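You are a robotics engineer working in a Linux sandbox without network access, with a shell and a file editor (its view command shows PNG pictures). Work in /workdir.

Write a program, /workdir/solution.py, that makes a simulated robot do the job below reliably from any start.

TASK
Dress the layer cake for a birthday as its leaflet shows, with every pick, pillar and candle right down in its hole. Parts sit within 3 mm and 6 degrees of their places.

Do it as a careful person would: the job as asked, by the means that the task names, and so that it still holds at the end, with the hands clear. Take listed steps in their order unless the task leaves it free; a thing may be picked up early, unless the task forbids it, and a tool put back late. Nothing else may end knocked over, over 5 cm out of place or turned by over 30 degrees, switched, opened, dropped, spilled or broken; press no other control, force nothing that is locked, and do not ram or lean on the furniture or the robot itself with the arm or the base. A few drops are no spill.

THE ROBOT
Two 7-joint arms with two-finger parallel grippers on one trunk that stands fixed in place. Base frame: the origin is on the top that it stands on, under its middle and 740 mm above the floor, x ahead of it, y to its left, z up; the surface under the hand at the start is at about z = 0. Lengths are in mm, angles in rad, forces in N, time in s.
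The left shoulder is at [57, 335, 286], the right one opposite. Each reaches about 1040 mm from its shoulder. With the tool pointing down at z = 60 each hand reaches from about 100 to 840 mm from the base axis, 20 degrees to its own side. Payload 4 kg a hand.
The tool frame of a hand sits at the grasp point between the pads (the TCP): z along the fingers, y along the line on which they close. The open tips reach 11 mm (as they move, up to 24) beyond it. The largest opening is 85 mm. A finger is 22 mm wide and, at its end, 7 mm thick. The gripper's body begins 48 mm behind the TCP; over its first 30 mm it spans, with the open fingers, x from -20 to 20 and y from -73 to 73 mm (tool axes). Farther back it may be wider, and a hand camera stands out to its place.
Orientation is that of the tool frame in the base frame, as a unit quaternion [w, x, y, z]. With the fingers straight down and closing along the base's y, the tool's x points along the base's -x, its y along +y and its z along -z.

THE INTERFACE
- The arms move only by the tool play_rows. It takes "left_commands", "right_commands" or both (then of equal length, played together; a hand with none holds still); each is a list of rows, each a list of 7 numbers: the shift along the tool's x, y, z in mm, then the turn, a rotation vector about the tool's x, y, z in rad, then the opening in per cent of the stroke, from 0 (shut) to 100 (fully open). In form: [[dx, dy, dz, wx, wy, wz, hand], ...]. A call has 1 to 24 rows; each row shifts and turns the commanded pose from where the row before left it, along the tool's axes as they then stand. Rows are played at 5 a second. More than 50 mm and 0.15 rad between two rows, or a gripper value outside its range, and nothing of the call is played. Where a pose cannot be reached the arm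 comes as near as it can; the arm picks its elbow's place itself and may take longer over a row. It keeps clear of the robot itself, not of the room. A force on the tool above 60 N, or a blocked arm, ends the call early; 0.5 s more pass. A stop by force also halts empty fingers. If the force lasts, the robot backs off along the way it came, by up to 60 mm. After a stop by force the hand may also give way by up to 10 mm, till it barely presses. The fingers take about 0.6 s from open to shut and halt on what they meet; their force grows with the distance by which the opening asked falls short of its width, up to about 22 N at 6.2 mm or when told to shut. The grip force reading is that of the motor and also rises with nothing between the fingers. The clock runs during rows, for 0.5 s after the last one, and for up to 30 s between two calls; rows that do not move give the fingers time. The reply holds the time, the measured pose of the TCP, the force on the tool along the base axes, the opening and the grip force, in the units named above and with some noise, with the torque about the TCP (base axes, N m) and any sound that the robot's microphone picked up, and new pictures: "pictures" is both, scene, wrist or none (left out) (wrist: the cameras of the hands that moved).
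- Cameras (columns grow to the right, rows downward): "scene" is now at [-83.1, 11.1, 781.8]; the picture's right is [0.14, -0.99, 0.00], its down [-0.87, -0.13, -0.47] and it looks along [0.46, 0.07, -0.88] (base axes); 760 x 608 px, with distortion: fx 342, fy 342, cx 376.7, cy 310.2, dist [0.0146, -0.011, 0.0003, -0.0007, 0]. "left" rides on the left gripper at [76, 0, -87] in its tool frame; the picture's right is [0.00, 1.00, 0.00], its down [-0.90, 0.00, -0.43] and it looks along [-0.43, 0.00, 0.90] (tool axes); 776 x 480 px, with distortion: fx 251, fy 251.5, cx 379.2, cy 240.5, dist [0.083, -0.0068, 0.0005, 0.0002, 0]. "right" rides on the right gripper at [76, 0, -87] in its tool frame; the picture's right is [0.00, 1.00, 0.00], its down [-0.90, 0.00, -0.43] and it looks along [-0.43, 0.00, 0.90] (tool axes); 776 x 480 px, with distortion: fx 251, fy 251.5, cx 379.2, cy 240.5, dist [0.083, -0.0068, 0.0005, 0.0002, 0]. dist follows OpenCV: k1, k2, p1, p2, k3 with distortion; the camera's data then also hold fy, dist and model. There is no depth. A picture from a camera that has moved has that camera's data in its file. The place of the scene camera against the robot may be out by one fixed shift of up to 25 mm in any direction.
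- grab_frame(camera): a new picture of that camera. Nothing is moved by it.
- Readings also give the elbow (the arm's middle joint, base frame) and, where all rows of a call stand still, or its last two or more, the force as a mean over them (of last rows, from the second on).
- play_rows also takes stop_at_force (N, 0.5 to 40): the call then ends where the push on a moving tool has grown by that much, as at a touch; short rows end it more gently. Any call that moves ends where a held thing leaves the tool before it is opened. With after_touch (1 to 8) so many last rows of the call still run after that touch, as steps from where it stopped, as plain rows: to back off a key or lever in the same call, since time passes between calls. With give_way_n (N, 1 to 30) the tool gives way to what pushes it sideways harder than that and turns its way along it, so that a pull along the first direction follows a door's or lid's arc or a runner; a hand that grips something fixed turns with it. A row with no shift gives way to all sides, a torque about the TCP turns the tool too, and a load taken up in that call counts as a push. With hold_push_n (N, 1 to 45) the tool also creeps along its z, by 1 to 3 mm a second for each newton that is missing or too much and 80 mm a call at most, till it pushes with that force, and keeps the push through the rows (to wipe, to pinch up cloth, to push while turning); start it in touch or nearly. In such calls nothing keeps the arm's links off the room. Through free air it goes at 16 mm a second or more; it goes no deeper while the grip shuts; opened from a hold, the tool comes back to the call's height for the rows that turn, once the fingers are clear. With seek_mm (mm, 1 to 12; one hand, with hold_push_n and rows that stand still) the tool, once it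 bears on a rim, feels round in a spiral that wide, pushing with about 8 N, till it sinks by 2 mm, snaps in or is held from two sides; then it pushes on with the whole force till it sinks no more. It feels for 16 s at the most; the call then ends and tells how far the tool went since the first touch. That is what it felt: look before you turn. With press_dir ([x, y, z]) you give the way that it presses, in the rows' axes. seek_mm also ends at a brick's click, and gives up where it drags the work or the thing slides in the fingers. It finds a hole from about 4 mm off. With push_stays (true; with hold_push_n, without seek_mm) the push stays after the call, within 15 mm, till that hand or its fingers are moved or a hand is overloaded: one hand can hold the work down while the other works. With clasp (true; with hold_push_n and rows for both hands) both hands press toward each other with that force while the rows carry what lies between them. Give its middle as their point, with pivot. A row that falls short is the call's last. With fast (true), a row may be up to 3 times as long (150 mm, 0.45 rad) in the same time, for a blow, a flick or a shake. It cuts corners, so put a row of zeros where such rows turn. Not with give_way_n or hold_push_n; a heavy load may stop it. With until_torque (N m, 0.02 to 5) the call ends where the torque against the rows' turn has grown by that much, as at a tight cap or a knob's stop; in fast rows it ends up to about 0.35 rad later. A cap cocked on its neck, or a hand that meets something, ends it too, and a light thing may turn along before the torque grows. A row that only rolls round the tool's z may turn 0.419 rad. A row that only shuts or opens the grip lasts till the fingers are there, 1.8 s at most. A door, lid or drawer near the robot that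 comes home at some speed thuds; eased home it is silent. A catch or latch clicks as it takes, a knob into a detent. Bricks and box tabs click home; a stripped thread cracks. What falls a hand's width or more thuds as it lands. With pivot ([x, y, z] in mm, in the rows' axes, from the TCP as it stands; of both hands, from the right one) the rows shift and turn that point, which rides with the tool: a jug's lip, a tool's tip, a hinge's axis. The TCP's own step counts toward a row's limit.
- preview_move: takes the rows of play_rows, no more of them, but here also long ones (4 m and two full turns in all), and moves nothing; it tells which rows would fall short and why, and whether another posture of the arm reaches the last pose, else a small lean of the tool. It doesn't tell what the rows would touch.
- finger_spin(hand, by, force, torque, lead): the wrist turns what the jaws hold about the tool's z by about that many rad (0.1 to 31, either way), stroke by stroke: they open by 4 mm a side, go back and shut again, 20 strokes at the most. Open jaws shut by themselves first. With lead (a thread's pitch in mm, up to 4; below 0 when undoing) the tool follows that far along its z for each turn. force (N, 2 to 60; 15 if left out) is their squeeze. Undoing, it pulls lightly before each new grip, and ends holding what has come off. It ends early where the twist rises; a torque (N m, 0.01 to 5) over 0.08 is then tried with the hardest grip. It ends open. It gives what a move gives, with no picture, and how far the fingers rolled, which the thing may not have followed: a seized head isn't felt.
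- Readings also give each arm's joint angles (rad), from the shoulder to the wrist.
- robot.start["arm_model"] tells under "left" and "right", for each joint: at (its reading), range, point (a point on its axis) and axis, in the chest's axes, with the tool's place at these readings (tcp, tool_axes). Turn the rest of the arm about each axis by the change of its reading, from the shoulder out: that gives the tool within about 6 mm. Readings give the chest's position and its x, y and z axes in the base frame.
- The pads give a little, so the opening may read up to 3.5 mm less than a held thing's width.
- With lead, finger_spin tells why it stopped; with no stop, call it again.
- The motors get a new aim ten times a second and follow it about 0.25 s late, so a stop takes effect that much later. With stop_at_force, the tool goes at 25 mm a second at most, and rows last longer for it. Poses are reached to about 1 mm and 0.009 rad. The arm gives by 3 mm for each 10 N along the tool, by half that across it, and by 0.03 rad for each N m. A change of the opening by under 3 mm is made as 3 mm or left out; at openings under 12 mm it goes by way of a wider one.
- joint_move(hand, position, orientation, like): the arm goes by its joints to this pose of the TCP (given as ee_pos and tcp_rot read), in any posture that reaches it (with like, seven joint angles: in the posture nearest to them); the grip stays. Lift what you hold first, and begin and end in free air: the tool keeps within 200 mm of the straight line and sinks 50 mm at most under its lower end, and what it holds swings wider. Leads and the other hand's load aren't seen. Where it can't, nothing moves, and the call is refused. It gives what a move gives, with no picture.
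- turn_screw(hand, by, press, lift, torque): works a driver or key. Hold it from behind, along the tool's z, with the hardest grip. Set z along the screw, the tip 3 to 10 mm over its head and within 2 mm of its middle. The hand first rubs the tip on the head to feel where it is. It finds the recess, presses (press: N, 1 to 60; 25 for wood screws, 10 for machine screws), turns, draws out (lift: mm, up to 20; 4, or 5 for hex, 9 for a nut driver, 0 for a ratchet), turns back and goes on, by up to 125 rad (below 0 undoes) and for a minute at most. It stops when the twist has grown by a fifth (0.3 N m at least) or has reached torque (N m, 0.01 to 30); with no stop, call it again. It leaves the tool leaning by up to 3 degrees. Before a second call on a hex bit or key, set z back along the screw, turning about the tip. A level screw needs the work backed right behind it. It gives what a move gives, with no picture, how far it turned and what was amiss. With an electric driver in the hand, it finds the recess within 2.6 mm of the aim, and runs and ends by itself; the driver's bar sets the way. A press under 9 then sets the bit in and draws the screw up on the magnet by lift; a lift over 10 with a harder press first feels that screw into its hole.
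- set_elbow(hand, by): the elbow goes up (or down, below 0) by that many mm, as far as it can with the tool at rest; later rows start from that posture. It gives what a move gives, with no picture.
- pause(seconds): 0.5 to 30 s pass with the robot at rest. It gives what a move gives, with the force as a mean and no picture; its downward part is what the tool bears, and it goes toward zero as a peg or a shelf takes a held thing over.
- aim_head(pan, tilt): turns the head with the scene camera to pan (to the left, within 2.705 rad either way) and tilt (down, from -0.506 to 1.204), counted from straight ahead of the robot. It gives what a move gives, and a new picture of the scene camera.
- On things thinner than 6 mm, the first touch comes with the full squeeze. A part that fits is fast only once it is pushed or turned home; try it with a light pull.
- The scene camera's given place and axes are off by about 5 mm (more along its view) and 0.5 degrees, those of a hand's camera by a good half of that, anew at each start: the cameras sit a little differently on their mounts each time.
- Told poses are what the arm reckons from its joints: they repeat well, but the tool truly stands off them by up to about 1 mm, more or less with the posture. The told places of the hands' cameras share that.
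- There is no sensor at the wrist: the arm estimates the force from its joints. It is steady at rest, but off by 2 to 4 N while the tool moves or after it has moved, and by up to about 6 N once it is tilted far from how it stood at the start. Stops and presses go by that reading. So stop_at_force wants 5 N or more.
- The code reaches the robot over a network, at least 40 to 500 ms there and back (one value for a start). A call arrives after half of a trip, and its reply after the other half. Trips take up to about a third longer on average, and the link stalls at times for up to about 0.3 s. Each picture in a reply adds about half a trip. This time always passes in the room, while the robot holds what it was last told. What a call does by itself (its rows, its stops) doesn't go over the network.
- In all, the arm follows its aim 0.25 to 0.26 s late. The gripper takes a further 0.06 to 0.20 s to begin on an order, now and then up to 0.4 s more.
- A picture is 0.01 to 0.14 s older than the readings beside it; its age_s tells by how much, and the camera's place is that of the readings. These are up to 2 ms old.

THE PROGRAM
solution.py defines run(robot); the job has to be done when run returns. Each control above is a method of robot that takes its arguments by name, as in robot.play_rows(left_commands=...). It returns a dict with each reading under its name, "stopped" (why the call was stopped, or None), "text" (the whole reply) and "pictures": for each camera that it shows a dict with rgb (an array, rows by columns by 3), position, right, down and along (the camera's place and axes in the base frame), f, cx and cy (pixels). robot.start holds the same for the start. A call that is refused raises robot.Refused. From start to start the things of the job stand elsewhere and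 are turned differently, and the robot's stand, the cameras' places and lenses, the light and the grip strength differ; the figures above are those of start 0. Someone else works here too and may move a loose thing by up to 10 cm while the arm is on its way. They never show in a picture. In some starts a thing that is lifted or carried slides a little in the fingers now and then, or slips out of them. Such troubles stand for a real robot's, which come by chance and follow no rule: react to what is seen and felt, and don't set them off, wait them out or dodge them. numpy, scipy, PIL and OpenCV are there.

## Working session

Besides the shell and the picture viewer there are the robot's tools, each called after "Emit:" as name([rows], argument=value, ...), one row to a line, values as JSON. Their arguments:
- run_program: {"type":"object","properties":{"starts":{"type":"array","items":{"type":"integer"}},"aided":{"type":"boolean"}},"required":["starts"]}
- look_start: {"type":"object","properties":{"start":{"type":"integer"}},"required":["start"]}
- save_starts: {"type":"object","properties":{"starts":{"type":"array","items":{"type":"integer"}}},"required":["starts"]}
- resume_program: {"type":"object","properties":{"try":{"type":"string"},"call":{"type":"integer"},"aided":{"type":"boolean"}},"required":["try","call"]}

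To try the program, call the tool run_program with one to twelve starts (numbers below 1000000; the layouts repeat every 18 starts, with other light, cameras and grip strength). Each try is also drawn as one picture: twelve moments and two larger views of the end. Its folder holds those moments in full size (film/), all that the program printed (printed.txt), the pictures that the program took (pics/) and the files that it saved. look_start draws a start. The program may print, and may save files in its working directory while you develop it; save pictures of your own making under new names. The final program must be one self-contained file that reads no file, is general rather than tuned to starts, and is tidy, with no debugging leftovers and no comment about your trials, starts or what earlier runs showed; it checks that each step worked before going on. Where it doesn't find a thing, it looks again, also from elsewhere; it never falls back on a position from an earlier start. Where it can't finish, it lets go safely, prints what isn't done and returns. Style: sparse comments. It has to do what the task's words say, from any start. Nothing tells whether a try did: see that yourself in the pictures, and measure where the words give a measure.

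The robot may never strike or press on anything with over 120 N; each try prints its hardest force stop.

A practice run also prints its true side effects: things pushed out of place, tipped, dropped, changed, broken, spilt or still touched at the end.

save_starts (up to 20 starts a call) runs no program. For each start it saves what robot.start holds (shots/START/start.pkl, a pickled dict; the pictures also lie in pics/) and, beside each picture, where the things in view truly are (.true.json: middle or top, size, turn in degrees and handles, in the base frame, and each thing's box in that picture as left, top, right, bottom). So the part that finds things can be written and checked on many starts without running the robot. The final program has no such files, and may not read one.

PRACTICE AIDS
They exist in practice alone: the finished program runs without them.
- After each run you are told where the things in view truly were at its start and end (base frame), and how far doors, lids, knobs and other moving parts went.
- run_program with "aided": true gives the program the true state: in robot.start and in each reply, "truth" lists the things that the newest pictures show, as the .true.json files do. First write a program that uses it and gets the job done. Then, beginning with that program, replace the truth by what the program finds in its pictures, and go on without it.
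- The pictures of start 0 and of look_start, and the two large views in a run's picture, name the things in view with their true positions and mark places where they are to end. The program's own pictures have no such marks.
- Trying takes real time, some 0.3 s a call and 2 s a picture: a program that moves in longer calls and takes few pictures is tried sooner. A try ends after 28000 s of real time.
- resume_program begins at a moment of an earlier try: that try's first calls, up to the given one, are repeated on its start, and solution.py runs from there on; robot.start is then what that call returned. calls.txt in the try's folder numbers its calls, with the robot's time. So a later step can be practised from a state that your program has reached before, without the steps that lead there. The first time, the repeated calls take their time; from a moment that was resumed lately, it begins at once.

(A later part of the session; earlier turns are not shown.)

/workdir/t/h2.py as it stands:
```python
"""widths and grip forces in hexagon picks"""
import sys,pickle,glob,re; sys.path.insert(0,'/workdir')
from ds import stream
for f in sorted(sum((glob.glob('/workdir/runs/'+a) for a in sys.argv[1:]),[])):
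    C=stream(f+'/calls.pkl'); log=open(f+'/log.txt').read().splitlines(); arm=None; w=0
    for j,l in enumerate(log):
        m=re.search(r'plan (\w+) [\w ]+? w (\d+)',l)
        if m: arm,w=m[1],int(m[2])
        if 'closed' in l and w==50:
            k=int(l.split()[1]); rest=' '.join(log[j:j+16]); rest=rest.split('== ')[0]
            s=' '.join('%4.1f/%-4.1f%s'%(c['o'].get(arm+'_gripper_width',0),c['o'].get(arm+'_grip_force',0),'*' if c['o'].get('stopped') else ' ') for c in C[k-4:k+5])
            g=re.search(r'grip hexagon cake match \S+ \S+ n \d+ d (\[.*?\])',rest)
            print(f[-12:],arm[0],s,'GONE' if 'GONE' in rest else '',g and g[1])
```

```bash
cd /workdir && python hv.py 033 168 w130 577,250,20 37-46 2>&1 | tail -3; grep -h -B3 -A6 'left the tool' runs/0[23]*_start*/log.txt | grep -E 'closed|left the tool' | cut -c1-150 | head -60
```

```text
 209 104  39 STOP play_rows stopped in row 1 (right hand): the held thing left the tool; the commanded pose is now the
1316 732 179   closed 4.0 [-0.3 -0.3  0.2] [-0.2 -1.1 -0.1] at [480.9 297.9   8. ] yaw -49 tilt 90
1320 734 179 STOP play_rows stopped in row 4 (left hand): the held thing left the tool; the commanded pose is now the 
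1320 734 179 !!  the left arm did not get there: stopped in row 4 (left hand): the held thing left the tool; the commanded pose is now the measured on
1324 736 179 GAVE UP the left arm did not get there: stopped in row 4 (left hand): the held thing left the tool; the commanded pose is now the measure
 190  77  33 STOP play_rows stopped in row 2 (left hand): the held thing left the tool; the commanded pose is now the 
 190  77  33   closed 0.0 [ 0.2 -0.1 -0.3] [0.6 0.  0.6] at [435.5 291.5   8. ] yaw -165 tilt 90
 599 272  73 STOP play_rows stopped in row 2 (right hand): the held thing left the tool; the commanded pose is now the
 599 272  73   closed 0.0 [ 0.2  0.2 -0.8] [0.8 0.5 2. ] at [498.9  74.7   8. ] yaw -144 tilt 90 TRUE [ 1.1 -0.7 -2. ] yaw 37.0 tilt 79
1552 727 186 STOP play_rows stopped in row 2 (right hand): the held thing left the tool; the commanded pose is now the
1552 727 186   closed 0.0 [-0.4 -0.9 -0.2] [ 0.2  0.3 -0.3] at [276.5 367.2   8. ] yaw 113 tilt 90
3012 1478 346 STOP play_rows stopped in row 2 (left hand): the held thing left the tool; the commanded pose is now the 
3012 1478 346   closed 45.9 [-0.1 -0.1  0.6] [-0.7  1.1 -1.1] at [356.5 -74.9 153.1] yaw -60 tilt 4 TRUE [ 0.5 -1.1  0.9] yaw 31.0 tilt 5
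3230 1614 378 STOP play_rows stopped in row 2 (right hand): the held thing left the tool; the commanded pose is now the
3230 1614 378   closed 46.8 [0.1 0.  0. ] [ 1.2  1.5 -1.5] at [ 269.1 -443.    17.9] yaw 4 tilt 0 TRUE [-0.1 -0.   0.1] yaw 34.0 tilt 0
3271 1640 383 STOP play_rows stopped in row 1 (right hand): the held thing left the tool; the commanded pose is now the
3326 1666 391 STOP play_rows stopped in row 2 (right hand): the held thing left the tool; the commanded pose is now the
3326 1666 391   closed 45.9 [-0.3 -1.   0.5] [ 1.6  2.2 -1.3] at [356.   -4.  153.2] yaw 58 tilt 4 TRUE [-1.   1.  -1.2] yaw 88.0 tilt 0
1594 1067 263 STOP play_rows stopped in row 2 (left hand): the held thing left the tool; the commanded pose is now the 
1594 1067 263   closed 46.0 [0.8 0.2 0.4] [-1.7  0.   0.4] at [ 153.5 -244.7   18.1] yaw 10 tilt 0 TRUE [ 1.5 -0.3 -0.1] yaw -80.0 tilt 0
1203 679 189 STOP play_rows stopped in row 2 (right hand): the held thing left the tool; the commanded pose is now the
1203 679 189   closed 0.0 [-0.  -0.3 -0.1] [1.9 1.  1.4] at [445.4 263.4   7.9] yaw 122 tilt 90 TRUE [-1.4  0.6 -1.9] yaw -58.0 tilt 79
1790 1062 271 STOP play_rows stopped in row 2 (left hand): the held thing left the tool; the commanded pose is now the 
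1791 1063 271   closed 45.5 [ 0.4 -0.3 -1. ] [0.6 0.1 2.6] at [ 148.9 -172.6   18.1] yaw 32 tilt 0 TRUE [ 0.1 -0.4 -0.1] yaw -58.0 tilt 0
4416 2185 910 STOP play_rows stopped in row 3 (right hand): the held thing left the tool; the commanded pose is now the
1515 935 209 STOP play_rows stopped in row 1 (left hand): the held thing left the tool; the commanded pose is now the 
1515 935 209   closed 46.8 [ 0.   0.1 -0.5] [-4.3 -0.7  1.7] at [354.8 -76.1 153.9] yaw -59 tilt 5 TRUE [ 0.2 -0.9  0.1] yaw 90.0 tilt 5
1542 955 214 STOP play_rows stopped in row 4 (left hand): the held thing left the tool; the commanded pose is now the 
1588 986 222 STOP play_rows stopped in row 2 (right hand): the held thing left the tool; the commanded pose is now the
1589 987 222   closed 46.0 [ 0.7 -0.2 -0.8] [0.8 0.2 0. ] at [357.3 -80.6 153.9] yaw -61 tilt 5 TRUE [-1.3  2.6  1.1] yaw 89.0 tilt 5
1704 1061 240 STOP play_rows stopped in row 3 (left hand): the held thing left the tool; the commanded pose is now the 
5009 2340 994 STOP play_rows stopped in row 2 (left hand): the held thing left the tool; the commanded pose is now the 
5009 2340 994   closed 46.8 [-0.  -0.1 -0.3] [ 2.1 -0.3 -0.2] at [ 286.3 -271.1   18. ] yaw 32 tilt 0 TRUE [-1.3  1.1 -0. ] yaw -58.0 tilt 0
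2857 1496 563 STOP play_rows stopped in row 2 (left hand): the held thing left the tool; the commanded pose is now the 
2858 1497 563   closed 44.8 [0.9 0.  0. ] [3.4 0.5 3.3] at [ 118.7 -204.    18.1] yaw 54 tilt 0 TRUE [ 0.3 -0.  -0.1] yaw -96.0 tilt 0
3145 1693 608 STOP play_rows stopped in row 1 (left hand): the held thing left the tool; the commanded pose is now the 
 358 211  61 STOP play_rows stopped in row 1 (right hand): the held thing left the tool; the commanded pose is now the
 358 211  61    felt 29.4 [-0.9] [ 0.   1.2 -0.8] [0. 0. 0.] stopped in row 1 (right hand): the held thing left the tool; the commanded pose is now th
 611 382  96   closed 4.0 [ 0. -0.  0.] [-0.5 -2.1  0.7] at [335.8 537.    9.5] yaw 81 tilt 70
 612 383  96 STOP play_rows stopped in row 6 (left hand): the held thing left the tool; the commanded pose is now the 
 612 383  96 !!  the left arm did not get there: stopped in row 6 (left hand): the held thing left the tool; the commanded pose is now the measured on
1410 979 214 STOP play_rows stopped in row 2 (left hand): the held thing left the tool; the commanded pose is now the 
1412 980 214   closed 44.0 [ 0.1 -0.4 -0. ] [-0.1 -0.1  3.7] at [ 354.2 -234.7   18. ] yaw 6 tilt 0 TRUE [ 0.8 -0.3 -0. ] yaw -84.0 tilt 0
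1416 983 214 STOP play_rows stopped in row 1 (left hand): the held thing left the tool; the commanded pose is now the 
1565 1087 238 STOP play_rows stopped in row 2 (right hand): the held thing left the tool; the commanded pose is now the
1565 1087 238   closed 45.6 [ 0.2 -0.1 -0.3] [-1.2  1.1  0.4] at [124.8  41.3  18. ] yaw 5 tilt 0 TRUE [ 0.2 -0.3  0. ] yaw -85.0 tilt 0
2217 1098 275 STOP play_rows stopped in row 2 (right hand): the held thing left the tool; the commanded pose is now the
2219 1099 275 STOP play_rows stopped in row 2 (right hand): the held thing left the tool; the commanded pose is now the
2219 1099 275   closed 46.8 [0.9 0.  0.2] [ 1.1 -0.5  0.8] at [ 81.9 144.9  18. ] yaw 34 tilt 0 TRUE [1.1 0.1 0. ] yaw -116.0 tilt 0
2314 1155 286 STOP play_rows stopped in row 2 (right hand): the held thing left the tool; the commanded pose is now the
2314 1155 286   closed 47.2 [-0.1  0.1  0.1] [ 0.6 -0.3  0.8] at [-110.9   56.1   17.9] yaw 23 tilt 0 TRUE [0.9 0.9 0.1] yaw 113.0 tilt 0
1599 985 233 STOP play_rows stopped in row 1 (right hand): the held thing left the tool; the commanded pose is now the
1424 956 242 STOP play_rows stopped in row 2 (left hand): the held thing left the tool; the commanded pose is now the 
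1425 957 242   closed 45.5 [ 0.3  0.4 -0.8] [-0.4 -0.1  1.2] at [ 216.4 -176.7   18. ] yaw 53 tilt 0 TRUE [ 0.6 -0.3 -0. ] yaw -157.0 tilt 0
1562 1047 263 STOP play_rows stopped in row 1 (left hand): the held thing left the tool; the commanded pose is now the 
1449 972 206 STOP play_rows stopped in row 1 (left hand): the held thing left the tool; the commanded pose is now the 
1277 789 166 STOP play_rows stopped in row 2 (left hand): the held thing left the tool; the commanded pose is now the 
1279 790 166 STOP play_rows stopped in row 2 (left hand): the held thing left the tool; the commanded pose is now the 
1279 790 166   closed 48.4 [ 0.2 -0.1 -0.2] [0.9 0.6 0.7] at [ 262.  -117.9   18. ] yaw 48 tilt 0 TRUE [-0.  -1.1 -0. ] yaw -102.0 tilt 0
1282 791 166 STOP play_rows stopped in row 6 (left hand): the held thing left the tool; the commanded pose is now the 
```

View /workdir/v/a.png

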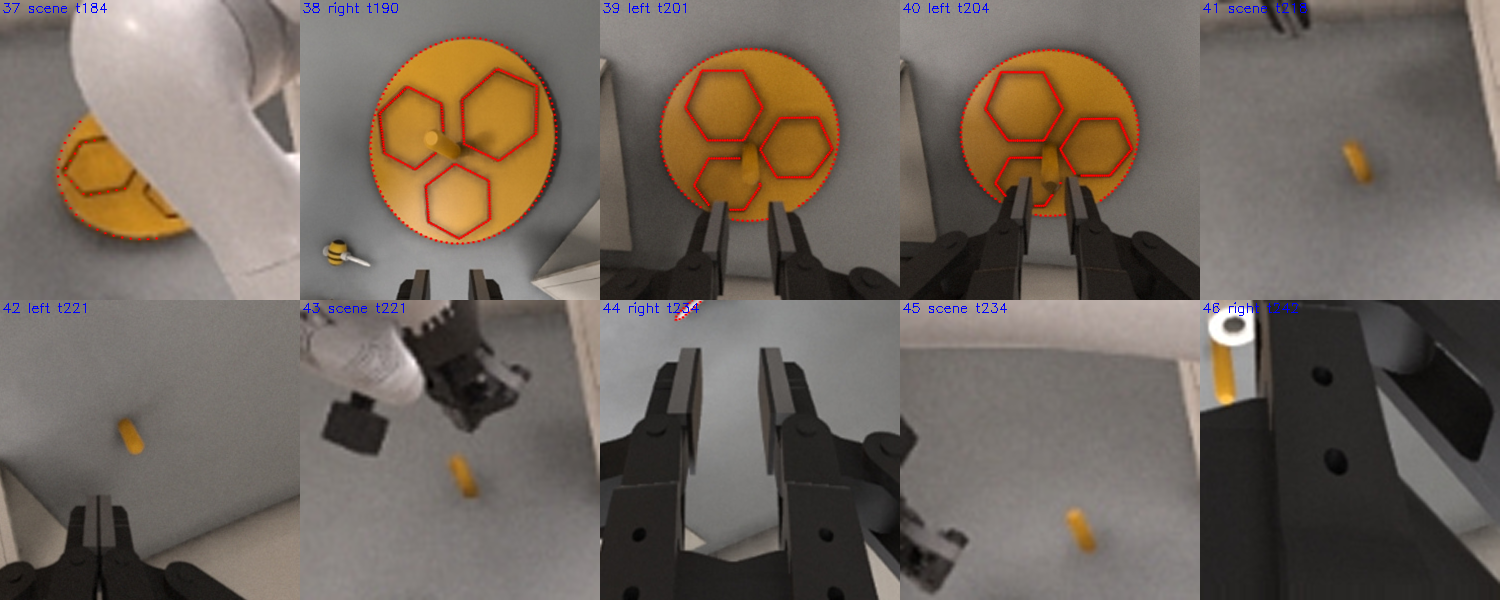

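```bash
cd /workdir && awk '$1>=1290 && $1<=1500' runs/033_start165/log.txt | grep -v -E 'cand|settle' | cut -c1-170; echo; awk '$1>=300 && $1<=335' runs/033_start171/log.txt | cut -c1-330; python t/h2.py '033*'
```

```text
1296 832 179   tip at [319.9 -15.2 170.7] yaw -65 tilt 0 TRUE [ 0.1 -0.8  0.3] yaw 145.0 tilt 0
1309 849 179    free [-1.5 -1.1 -1.3 -1.  -0.7 -0.9  0.1  0.1  0.3  0.2  0.2  0.2 -0.1 -0.1  0.  -0.2  0.2] [ 0.  -0.5  0.2] [-0.5 -0.3  0.6]
1313 852 181   refit cake match 0.70 n 83 vote 0.59 shown 0.34 d [-0.1 -0.2 -0. ] [-0.  0. -0.]
1313 852 181   side off [0.7 1.1 0.7]
1313 852 181   seated 0.74 n 653 at [320.2 -14.8 156.4] yaw 175 tilt 0 TRUE [-0.2 -1.2  0.6] yaw 145.0 tilt 0
1313 852 181   off [ 0.1 -0.6 -0. ] [-0.1 -0.3  0.2]
1314 854 182   cake 0.44 0.44 [-1.9 -1.2  0. ] -0.5 
1314 854 182 == hexagon cake at [ 256.9 -428.    18. ] yaw 37 tilt 0 TRUE [ 0.1 -0.   0. ] yaw 6.0 tilt 0
1322 857 183   refit hexagon cake match 0.84 n 217 vote 0.85 shown 1.00 d [-0.1  0.7  0. ] [-0.   0.  -0.7]
1326 858 183   plan left place w 50 gap 15.0 [ 0.  -0.3 -1. ] [-5.4 -0.  35.2] [ 0.3  0.  -1. ]
1328 860 184   refit hexagon cake match 0.82 n 101 vote 0.97 shown 1.00 d [0.3 0.4 0. ] [-0.   0.   0.6]
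1328 860 184   anew holder [ 368. -414.    9.] 0.47 -> 0.45 d [0.1 0.7 0. ] [-0.  -0.   0.1]
1332 862 185   refit hexagon cake match 0.81 n 120 vote 0.97 shown 1.00 d [-0.3  0.2  0. ] [-0.   0.   0.2]
1332 862 185   anew holder [ 368. -413.    9.] 0.45 -> 0.50 d [0.4 2.1 0.4] [ 9.6 -8.7 -6.2]
1339 868 185    soft 45.6 2.4 False
1340 869 185    soft 45.6 2.4 False
1341 870 185    soft 45.6 2.5 False
1342 871 185    soft 45.6 2.3 False
1342 871 185   closed 45.6 [-0.2  0.1 -0.5] [1.1 0.6 2.6] at [ 256.8 -426.8   18. ] yaw 36 tilt 0 TRUE [-0.8 -2.2 -0. ] yaw 6.0 tilt 0
1349 875 186 STOP play_rows stopped in row 10 (left hand): the held thing left the tool; the commanded pose is now the
1349 875 186 SOUND heard: thud
1351 877 187   grip hexagon cake match 0.19 (0.10) n 120 d [ 2.4 -0.5 15. ] [-0.5 16.6 -0.2] w 45.6
1351 877 187   GONE at [279.3 -10.7 236.1] yaw 175 tilt 0
1351 877 187 !!  the hexagon cake has left the fingers
1356 879 188   cake 0.44 0.44 [-1.9 -1.1  0. ] 0.1 
1356 879 188 == hexagon cake at [ 251.9 -289.6   18. ] yaw 22 tilt 0 TRUE [0.1 0.6 0. ] yaw -69.0 tilt 0
1360 881 189   refit hexagon cake match 0.84 n 213 vote 0.77 shown 1.00 d [-0.4  0.7  0. ] [-0.  0. -0.]
1363 882 189   plan left place w 50 gap 15.0 [ 0. -0. -1.] [ 0.   0.  35.2] [-0.  0. -1.]
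1365 884 190   refit hexagon cake match 0.78 n 106 vote 0.89 shown 1.00 d [0.1 0.7 0. ] [-0.  -0.  -0.1]
1368 886 191   refit hexagon cake match 0.78 n 120 vote 0.68 shown 1.00 d [ 0.3 -0.2  0. ] [-0.  -0.   0.1]
1374 890 191    soft 46.0 2.6 False
1375 891 191    soft 46.0 2.3 False
1376 892 191    soft 46.0 2.2 False
1377 893 191    soft 46.0 1.6 False
1377 893 191   closed 46.0 [-0.3  0.4 -0.5] [0.4 1.1 0.8] at [ 251.8 -288.6   18. ] yaw 22 tilt 0 TRUE [ 0.2 -0.4 -0. ] yaw -68.0 tilt 0
1387 899 194   refit plate match 0.68 n 167 vote 0.39 shown 0.47 d [-0.7 -0.1 -0. ] [ 0. -0.  0.]
1397 903 196   refit plate match 0.65 n 166 vote 0.44 shown 0.39 d [ 0.3 -0.3  0. ] [-0. -0.  0.]
1397 903 196   side off [-0.5  1.1  0.4]
1397 903 196   grip hexagon cake match 0.68 (0.69) n 379 d [ 1.1  0.7 -1. ] [-0.6 -0.2  0. ] w 46.0
1399 904 196   tip at [279.  -11.4 160.2] yaw -5 tilt 0 TRUE [ 0.  -0.6 -1.2] yaw 145.0 tilt 1
1414 917 196    free [ 0.2  0.   0.1 -0.6 -0.8 -0.8 -0.9 -1.  -1.1 -1.2  0.3  1.6  1.6] [1.8 2.  1.6] [-0.6 -0.1 -0.9]
1418 920 198   refit plate match 0.72 n 213 vote 0.23 shown 0.64 d [ 0.6 -0.2  0. ] [ 0.  -0.  -0.1]
1418 920 198   side off [-0.3  1.   0.5]
1418 920 198   seated 0.67 n 272 at [279.3 -11.5 152.6] yaw 174 tilt 0 TRUE [ 0.7 -0.5 -0.6] yaw 145.0 tilt 0
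1418 920 198   off [ 0.1 -0.   1.3] [-0.3  0.1 -0.5]
1418 921 199   cake 0.40 0.15 [-2.1 -1.8  0. ] -0.2 
1418 921 199 == hexagon cake at [ 247.8 -206.5   18. ] yaw 15 tilt 0 TRUE [-3.8 -6.5 -0. ] yaw -74.0 tilt 0
1426 924 200   refit hexagon cake match 0.30 n 119 vote 0.37 shown 0.94 d [-1.7  2.3  0. ] [-0.  0.  0.]
1426 924 200   lost hexagon cake [ 247.8 -206.5   18. ]
1426 924 200 !!  the hexagon cake is not where it was
1429 927 201   cake 0.42 0.42 [-1.9 -1.3  0. ] -0.1 
1429 927 201 == hexagon cake at [ 244.  -213.3   18. ] yaw 17 tilt 0 TRUE [ 0.   0.3 -0. ] yaw -74.0 tilt 0
1432 929 202   refit hexagon cake match 0.81 n 143 vote 0.85 shown 0.94 d [-0.1  0.7  0. ] [-0.   0.  -1.7]
1432 929 202   refit hexagon cake match 0.78 n 84 vote 0.77 shown 0.61 d [-0.7  0.1  0. ] [ 0.   0.  -2.5]
1439 931 202   plan left place w 50 gap 15.0 [-0. -0. -1.] [ 0.   0.  35.2] [-0.  0. -1.]
1442 933 203   refit hexagon cake match 0.83 n 106 vote 0.63 shown 1.00 d [0.6 0.5 0. ] [-0.   0.  -0.2]
1442 933 203   anew holder [ 462. -168.    8.] 0.64 -> 0.66 d [ 0.  0. -0.] [-0.  0. -0.]
1442 933 203   refit hexagon cake match 0.79 n 110 vote 0.45 shown 0.94 d [0.5 0.8 0. ] [0.  0.  0.7]
1445 935 204   refit hexagon cake match 0.81 n 120 vote 0.49 shown 1.00 d [-0.   0.5  0. ] [-0.  -0.   0.3]
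1445 935 204   refit hexagon cake match 0.80 n 116 vote 0.54 shown 0.89 d [0.1 0.6 0. ] [ 0.  -0.  -0.6]
1451 940 204    soft 46.0 2.7 False
1452 941 204    soft 46.0 2.2 False
1453 942 204    soft 46.0 2.5 False
1454 943 204    soft 46.0 2.5 False
1454 943 204   closed 46.0 [-0.4  0.  -0.8] [0.4 1.  1.1] at [ 244.3 -211.6   18. ] yaw 16 tilt 0 TRUE [-0.3 -0.4 -0. ] yaw -74.0 tilt 0
1462 949 207   refit plate match 0.67 n 162 vote 0.50 shown 0.47 d [ 0.2  0.2 -0. ] [ 0.   0.  -0.1]
1472 953 209   refit plate match 0.66 n 141 vote 0.74 shown 0.34 d [ 0.2 -0.4  0. ] [0.  0.  0.1]
1472 953 209   side off [0.4 0.8 0.4]
1472 953 209   grip hexagon cake match 0.63 (0.63) n 516 d [ 0.1 -0.3 -0.7] [ 0.5  0.2 -0.1] w 45.6
1480 961 209   tip at [338.1 -52.  160.5] yaw 115 tilt 0 TRUE [-0.1 -1.  -0.5] yaw -35.0 tilt 0
1495 974 209    free [-0.6  0.1  0.2  0.2 -0.1 -0.2 -1.1 -1.1 -0.4 -0.4 -0.1  0.   1.5] [0.8 0.9 1.5] [ 0.1 -0.2 -1.3]
1498 977 211   refit plate match 0.66 n 176 vote 0.86 shown 0.50 d [-0.8  0.4  0. ] [ 0.   0.  -0.1]
1498 977 211   side off [0.8 0.1 1.1]
1498 977 211   seated 0.69 n 316 at [336.6 -52.6 152.4] yaw -64 tilt 1 TRUE [ 0.4 -0.4 -0.4] yaw -35.0 tilt 0
1498 977 211   off [-0.  -0.5  1.1] [-0.9 -0.4  1.7]
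1498 978 212   cake 0.41 0.42 [-2.  -1.1  0. ] -1.3 
1498 978 212 == hexagon cake at [ 263.7 -158.5   18. ] yaw 56 tilt 0 TRUE [ 0.3 -0.5 -0. ] yaw 145.0 tilt 0

 303 117  44   cake 0.54 0.54 [ 0.2  0.  -0. ] 0.4 
 303 117  44   cand bee 0.67 [137.  71.   6.] 0.19
 303 117  44 == bee at [136.8  70.6   5.8] yaw 90 tilt 79
 309 119  45   refit bee match 0.82 n 59 vote 0.97 shown 1.00 d [ 1.  -0.6 -0. ] [ 0.  -0.   0.3]
 309 119  45   anew bee [259.  74.  10.] 0.46 -> 0.49 d [-0.7 -1.  -0. ] [ 0.   0.  -0.6]
 312 120  45   plan right hand over w 4 gap 12.0 [-0.  0. -1.] [-12.5   0.   24.4] [ 1.   0.  -0.2]
 316 122  46   refit bee match 0.89 n 54 vote 0.97 shown 1.00 d [-0.6  0.2 -0. ] [ 0. -0. -0.]
 319 124  47   refit bee match 0.87 n 66 vote 0.97 shown 1.00 d [ 0.1  0.3 -0. ] [-0. -0. -0.]
 328 132  47    settle 6 [-0.7 -0.2 -0.5]
 330 133  47    settle 0 [ 0.2  0.1 -0.1]
 331 134  47 STOP play_rows stopped in row 1 (right hand): the force on the tool passed its limit at 60 N (the reading
 331 134  47    at {'left_ee_pos': [399.7, 330.1, 230.3], 'left_ft_force': [-2.2, -0.2, 0.9], 'left_joint angles': [-0.944, 0.901, -1.784, 1.916, 0.874, 1.515, 2.625], 'right_ee_pos': [124.7, 72.7, 29.9], 'right_ft_force': [-0.7, 0.5, 5.3], 'right_joint angles': [1.175, 0.7, -0.337, 1.981, 0.44, 0.527, -1.812]} {}
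 331 135  48   closed 0.0 [-0.4 -2.3 -4.4] [-0.7  0.5  5.3] at [137.2  70.5   5.8] yaw 91 tilt 79
 333 136  48   lost bee [137.2  70.5   5.8]
 333 136  48 !!  the fingers missed the bee
033_start162 l 45.6/1.2   45.6/1.0   45.6/1.4   45.6/1.2   45.6/1.1   45.6/1.1   45.6/1.7   45.6/1.5   45.6/1.2    [-1.   0.1 -0.5]
033_start162 l 46.0/1.0   46.0/1.8   46.0/1.2   46.0/1.8   46.0/0.9   46.0/1.3   46.0/1.2   46.0/1.4   46.0/1.8    [ 0.4 -0.5 -0.9]
033_start162 l 45.6/1.1   45.6/1.4   45.6/1.5   45.6/0.4   45.6/0.9   45.6/1.5   45.6/1.5   45.6/0.9   45.6/0.7    [ 0.   0.5 -0.9]
033_start165 l 45.6/2.4   45.6/2.4   45.6/2.5   45.6/2.3   45.2/2.4   45.2/2.3   45.2/2.0   45.6/0.0 * 45.6/0.1   GONE [ 2.4 -0.5 15. ]
033_start165 l 46.0/2.6   46.0/2.3   46.0/2.2   46.0/1.6   46.0/1.6   46.0/1.5   46.0/2.1   46.0/1.5   46.0/1.4    [ 1.1  0.7 -1. ]
033_start165 l 46.0/2.7   46.0/2.2   46.0/2.5   46.0/2.5   45.6/1.5   45.6/1.2   45.6/2.2   45.6/1.5   45.6/1.4    [ 0.1 -0.3 -0.7]
033_start165 l 46.7/1.8   46.4/1.4   46.4/1.5   46.4/1.6   46.4/1.4   46.4/2.2   46.4/1.4   46.4/1.6   46.4/1.4    [ 2.3 -0.7 -1.3]
033_start171 l 45.2/2.8   45.2/2.3   45.2/2.2   45.2/2.0   45.2/1.7   45.2/1.9   45.2/1.5   45.2/1.7   45.2/1.8    [ 0.5 -0.4 -0.6]
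033_start171 l 46.0/1.5   46.0/1.5   46.0/1.5   46.0/1.2   46.0/1.1   46.0/1.9   45.6/1.8   46.0/1.6   46.0/1.4    [-0.7  0.5 -0.7]
033_start171 l 45.6/2.9   45.6/2.2   45.6/1.8   45.6/1.8   45.2/1.9   45.2/1.9   45.2/1.4   45.2/2.1   45.2/1.9    [-0.6  0.4 -0.7]
033_start173 l 46.0/2.9   46.0/2.3   46.0/2.5   46.0/1.8   45.6/1.7   45.6/2.2   45.6/1.8   45.6/1.2   45.6/2.2    [ 0.2  0.2 -0.4]
033_start173 l 46.4/1.7   46.4/1.6   46.4/1.9   46.4/1.4   46.4/1.6   46.4/1.2   46.4/1.3   46.4/2.2   46.4/0.9    [-0.8  0.4 -0.5]
033_start173 r 46.4/2.8   46.4/2.3   46.4/2.3   46.4/2.2   46.0/2.4   46.4/1.9   46.4/1.9   46.4/2.6   46.4/2.0    [ 0.7  0.1 -0.3]
033_start176 l 46.1/1.9   46.1/1.7   46.1/1.3   46.1/2.0   45.5/0.9   45.5/1.7   45.5/1.6   45.5/1.2   45.5/0.8    [1.2 0.5 1.6]
033_start176 l 45.5/1.5   45.5/1.5   45.5/2.0   45.5/1.2   45.5/1.5   45.5/1.5   45.5/0.6   45.5/0.6   45.5/0.7    [ 0.9  0.3 -0.6]
033_start176 l 46.1/1.3   46.1/1.8   46.1/1.1   46.1/1.4   46.1/1.4   46.1/1.0   46.1/0.9   46.1/1.3   46.1/1.0    [ 0.8 -0.4 -0.9]
```

```bash
cd /workdir && grep -n -E 'holder' runs/033_start176/log.txt | grep -E '43[0-9]\.|lost|==' | cut -c1-170 | head -70
```

```text
59: 188  70  39   explore [ 436. -312.    7.] ['holder']
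445:1665 956 229   cand holder 0.36 [ 435. -299.    8.] -0.0
447:1668 958 230   anew holder [ 435. -299.    8.] 0.36 -> 0.39 d [-0.1  0.1  0. ] [ 0.  -0.   0.4]
472:1739 999 240   anew holder [ 435. -299.    8.] 0.39 -> 0.41 d [ 0. -0.  0.] [ 0.  -0.  -0.2]
492:1802 1042 249   explore [ 430. -201.    8.] ['holder']
494:1812 1046 251   lost holder [ 435.2 -299.1    7.6]
501:1836 1056 257   explore [ 436. -309.    7.] ['holder']
503:1844 1059 259   cand holder 0.26 [ 435. -300.    8.] 0.0
504:1844 1059 259   explore [ 436. -309.    7.] ['holder']
506:1854 1063 261   cand holder 0.3 [ 435. -300.    8.] 0.0
507:1854 1063 261   explore [ 436. -309.    7.] ['holder']
509:1864 1067 263   cand holder 0.43 [ 436. -301.    8.] 0.0
523:1926 1090 275   cand holder 0.43 [ 436. -301.    8.] 0.0
524:1926 1090 275   explore [ 436. -312.    7.] ['holder']
526:1937 1094 277   cand holder 0.4 [ 436. -301.    8.] 0.0
532:1954 1101 281   cand holder 0.4 [ 436. -301.    8.] 0.0
534:1954 1101 281 == holder at [ 164.9 -300.3    8. ] yaw -52 tilt 90 TRUE [ 0.1 -0.7  0. ] yaw 132.0 tilt 90
559:2073 1167 295   cand holder 0.31 [ 437. -302.    7.] -0.04
560:2073 1167 295   explore [ 436. -315.    7.] ['holder']
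562:2082 1171 297   cand holder 0.27 [ 435. -301.    8.] -0.0
566:2089 1174 299   cand holder 0.27 [ 435. -301.    8.] -0.0
597:2223 1225 325   explore [ 436. -312.    7.] ['holder']
599:2228 1228 327   cand holder 0.3 [ 436. -301.    8.] -0.0
604:2236 1231 329   cand holder 0.28 [ 435. -301.    8.] -0.0
605:2236 1231 329   explore [ 436. -312.    7.] ['holder']
607:2250 1235 331   cand holder 0.4 [ 436. -300.    8.] -0.0
622:2272 1244 336   cand holder 0.51 [ 437. -303.    7.] -0.02
624:2272 1244 336 == holder at [ 417.7 -409.1    7.6] yaw -78 tilt 90 TRUE [-1.7  3.1  0.4] yaw 5.0 tilt 90
627:2277 1246 337   lost holder [ 436.5 -303.1    6.7]
694:2569 1378 386   explore [ 439. -306.    7.] ['rack', 'holder', 'candle']
696:2575 1381 388   cand holder 0.25 [ 435. -300.    8.] 0.0
697:2575 1381 388   explore [ 436. -306.    7.] ['rack', 'holder', 'candle']
699:2583 1384 390   cand holder 0.25 [ 435. -300.    8.] 0.0
714:2608 1397 397   cand holder 0.38 [ 435. -300.    8.] -0.0
715:2608 1397 397 == holder at [ 435.3 -300.4    7.6] yaw 73 tilt 90 TRUE [-0.3 -0.6  0.4] yaw -10.0 tilt 90
717:2619 1400 398   anew holder [ 435. -300.    8.] 0.14 -> 0.29 d [0.4 0.6 0. ] [ 0. -0.  0.]
723:2639 1407 400   anew holder [ 435. -299.    8.] 0.20 -> 0.27 d [ 0.2 -0.3  0. ] [-0.   0.  -1.6]
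724:2639 1407 400   lost holder [ 435.2 -299.     7.6]
727:2640 1409 401   explore [ 439. -312.    7.] ['holder']
729:2644 1412 403   cand holder 0.3 [ 435. -300.    8.] 0.0
730:2644 1412 403   explore [ 433. -309.    7.] ['holder']
732:2654 1416 405   cand holder 0.53 [ 435. -302.    8.] 0.0
733:2654 1416 405 == holder at [ 434.7 -301.7    7.6] yaw -105 tilt 90 TRUE [0.3 0.7 0.4] yaw -10.0 tilt 90
735:2664 1419 406   anew holder [ 436. -299.    8.] 0.35 -> 0.51 d [-1. -2.  0.] [-0.  0. -0.]
```

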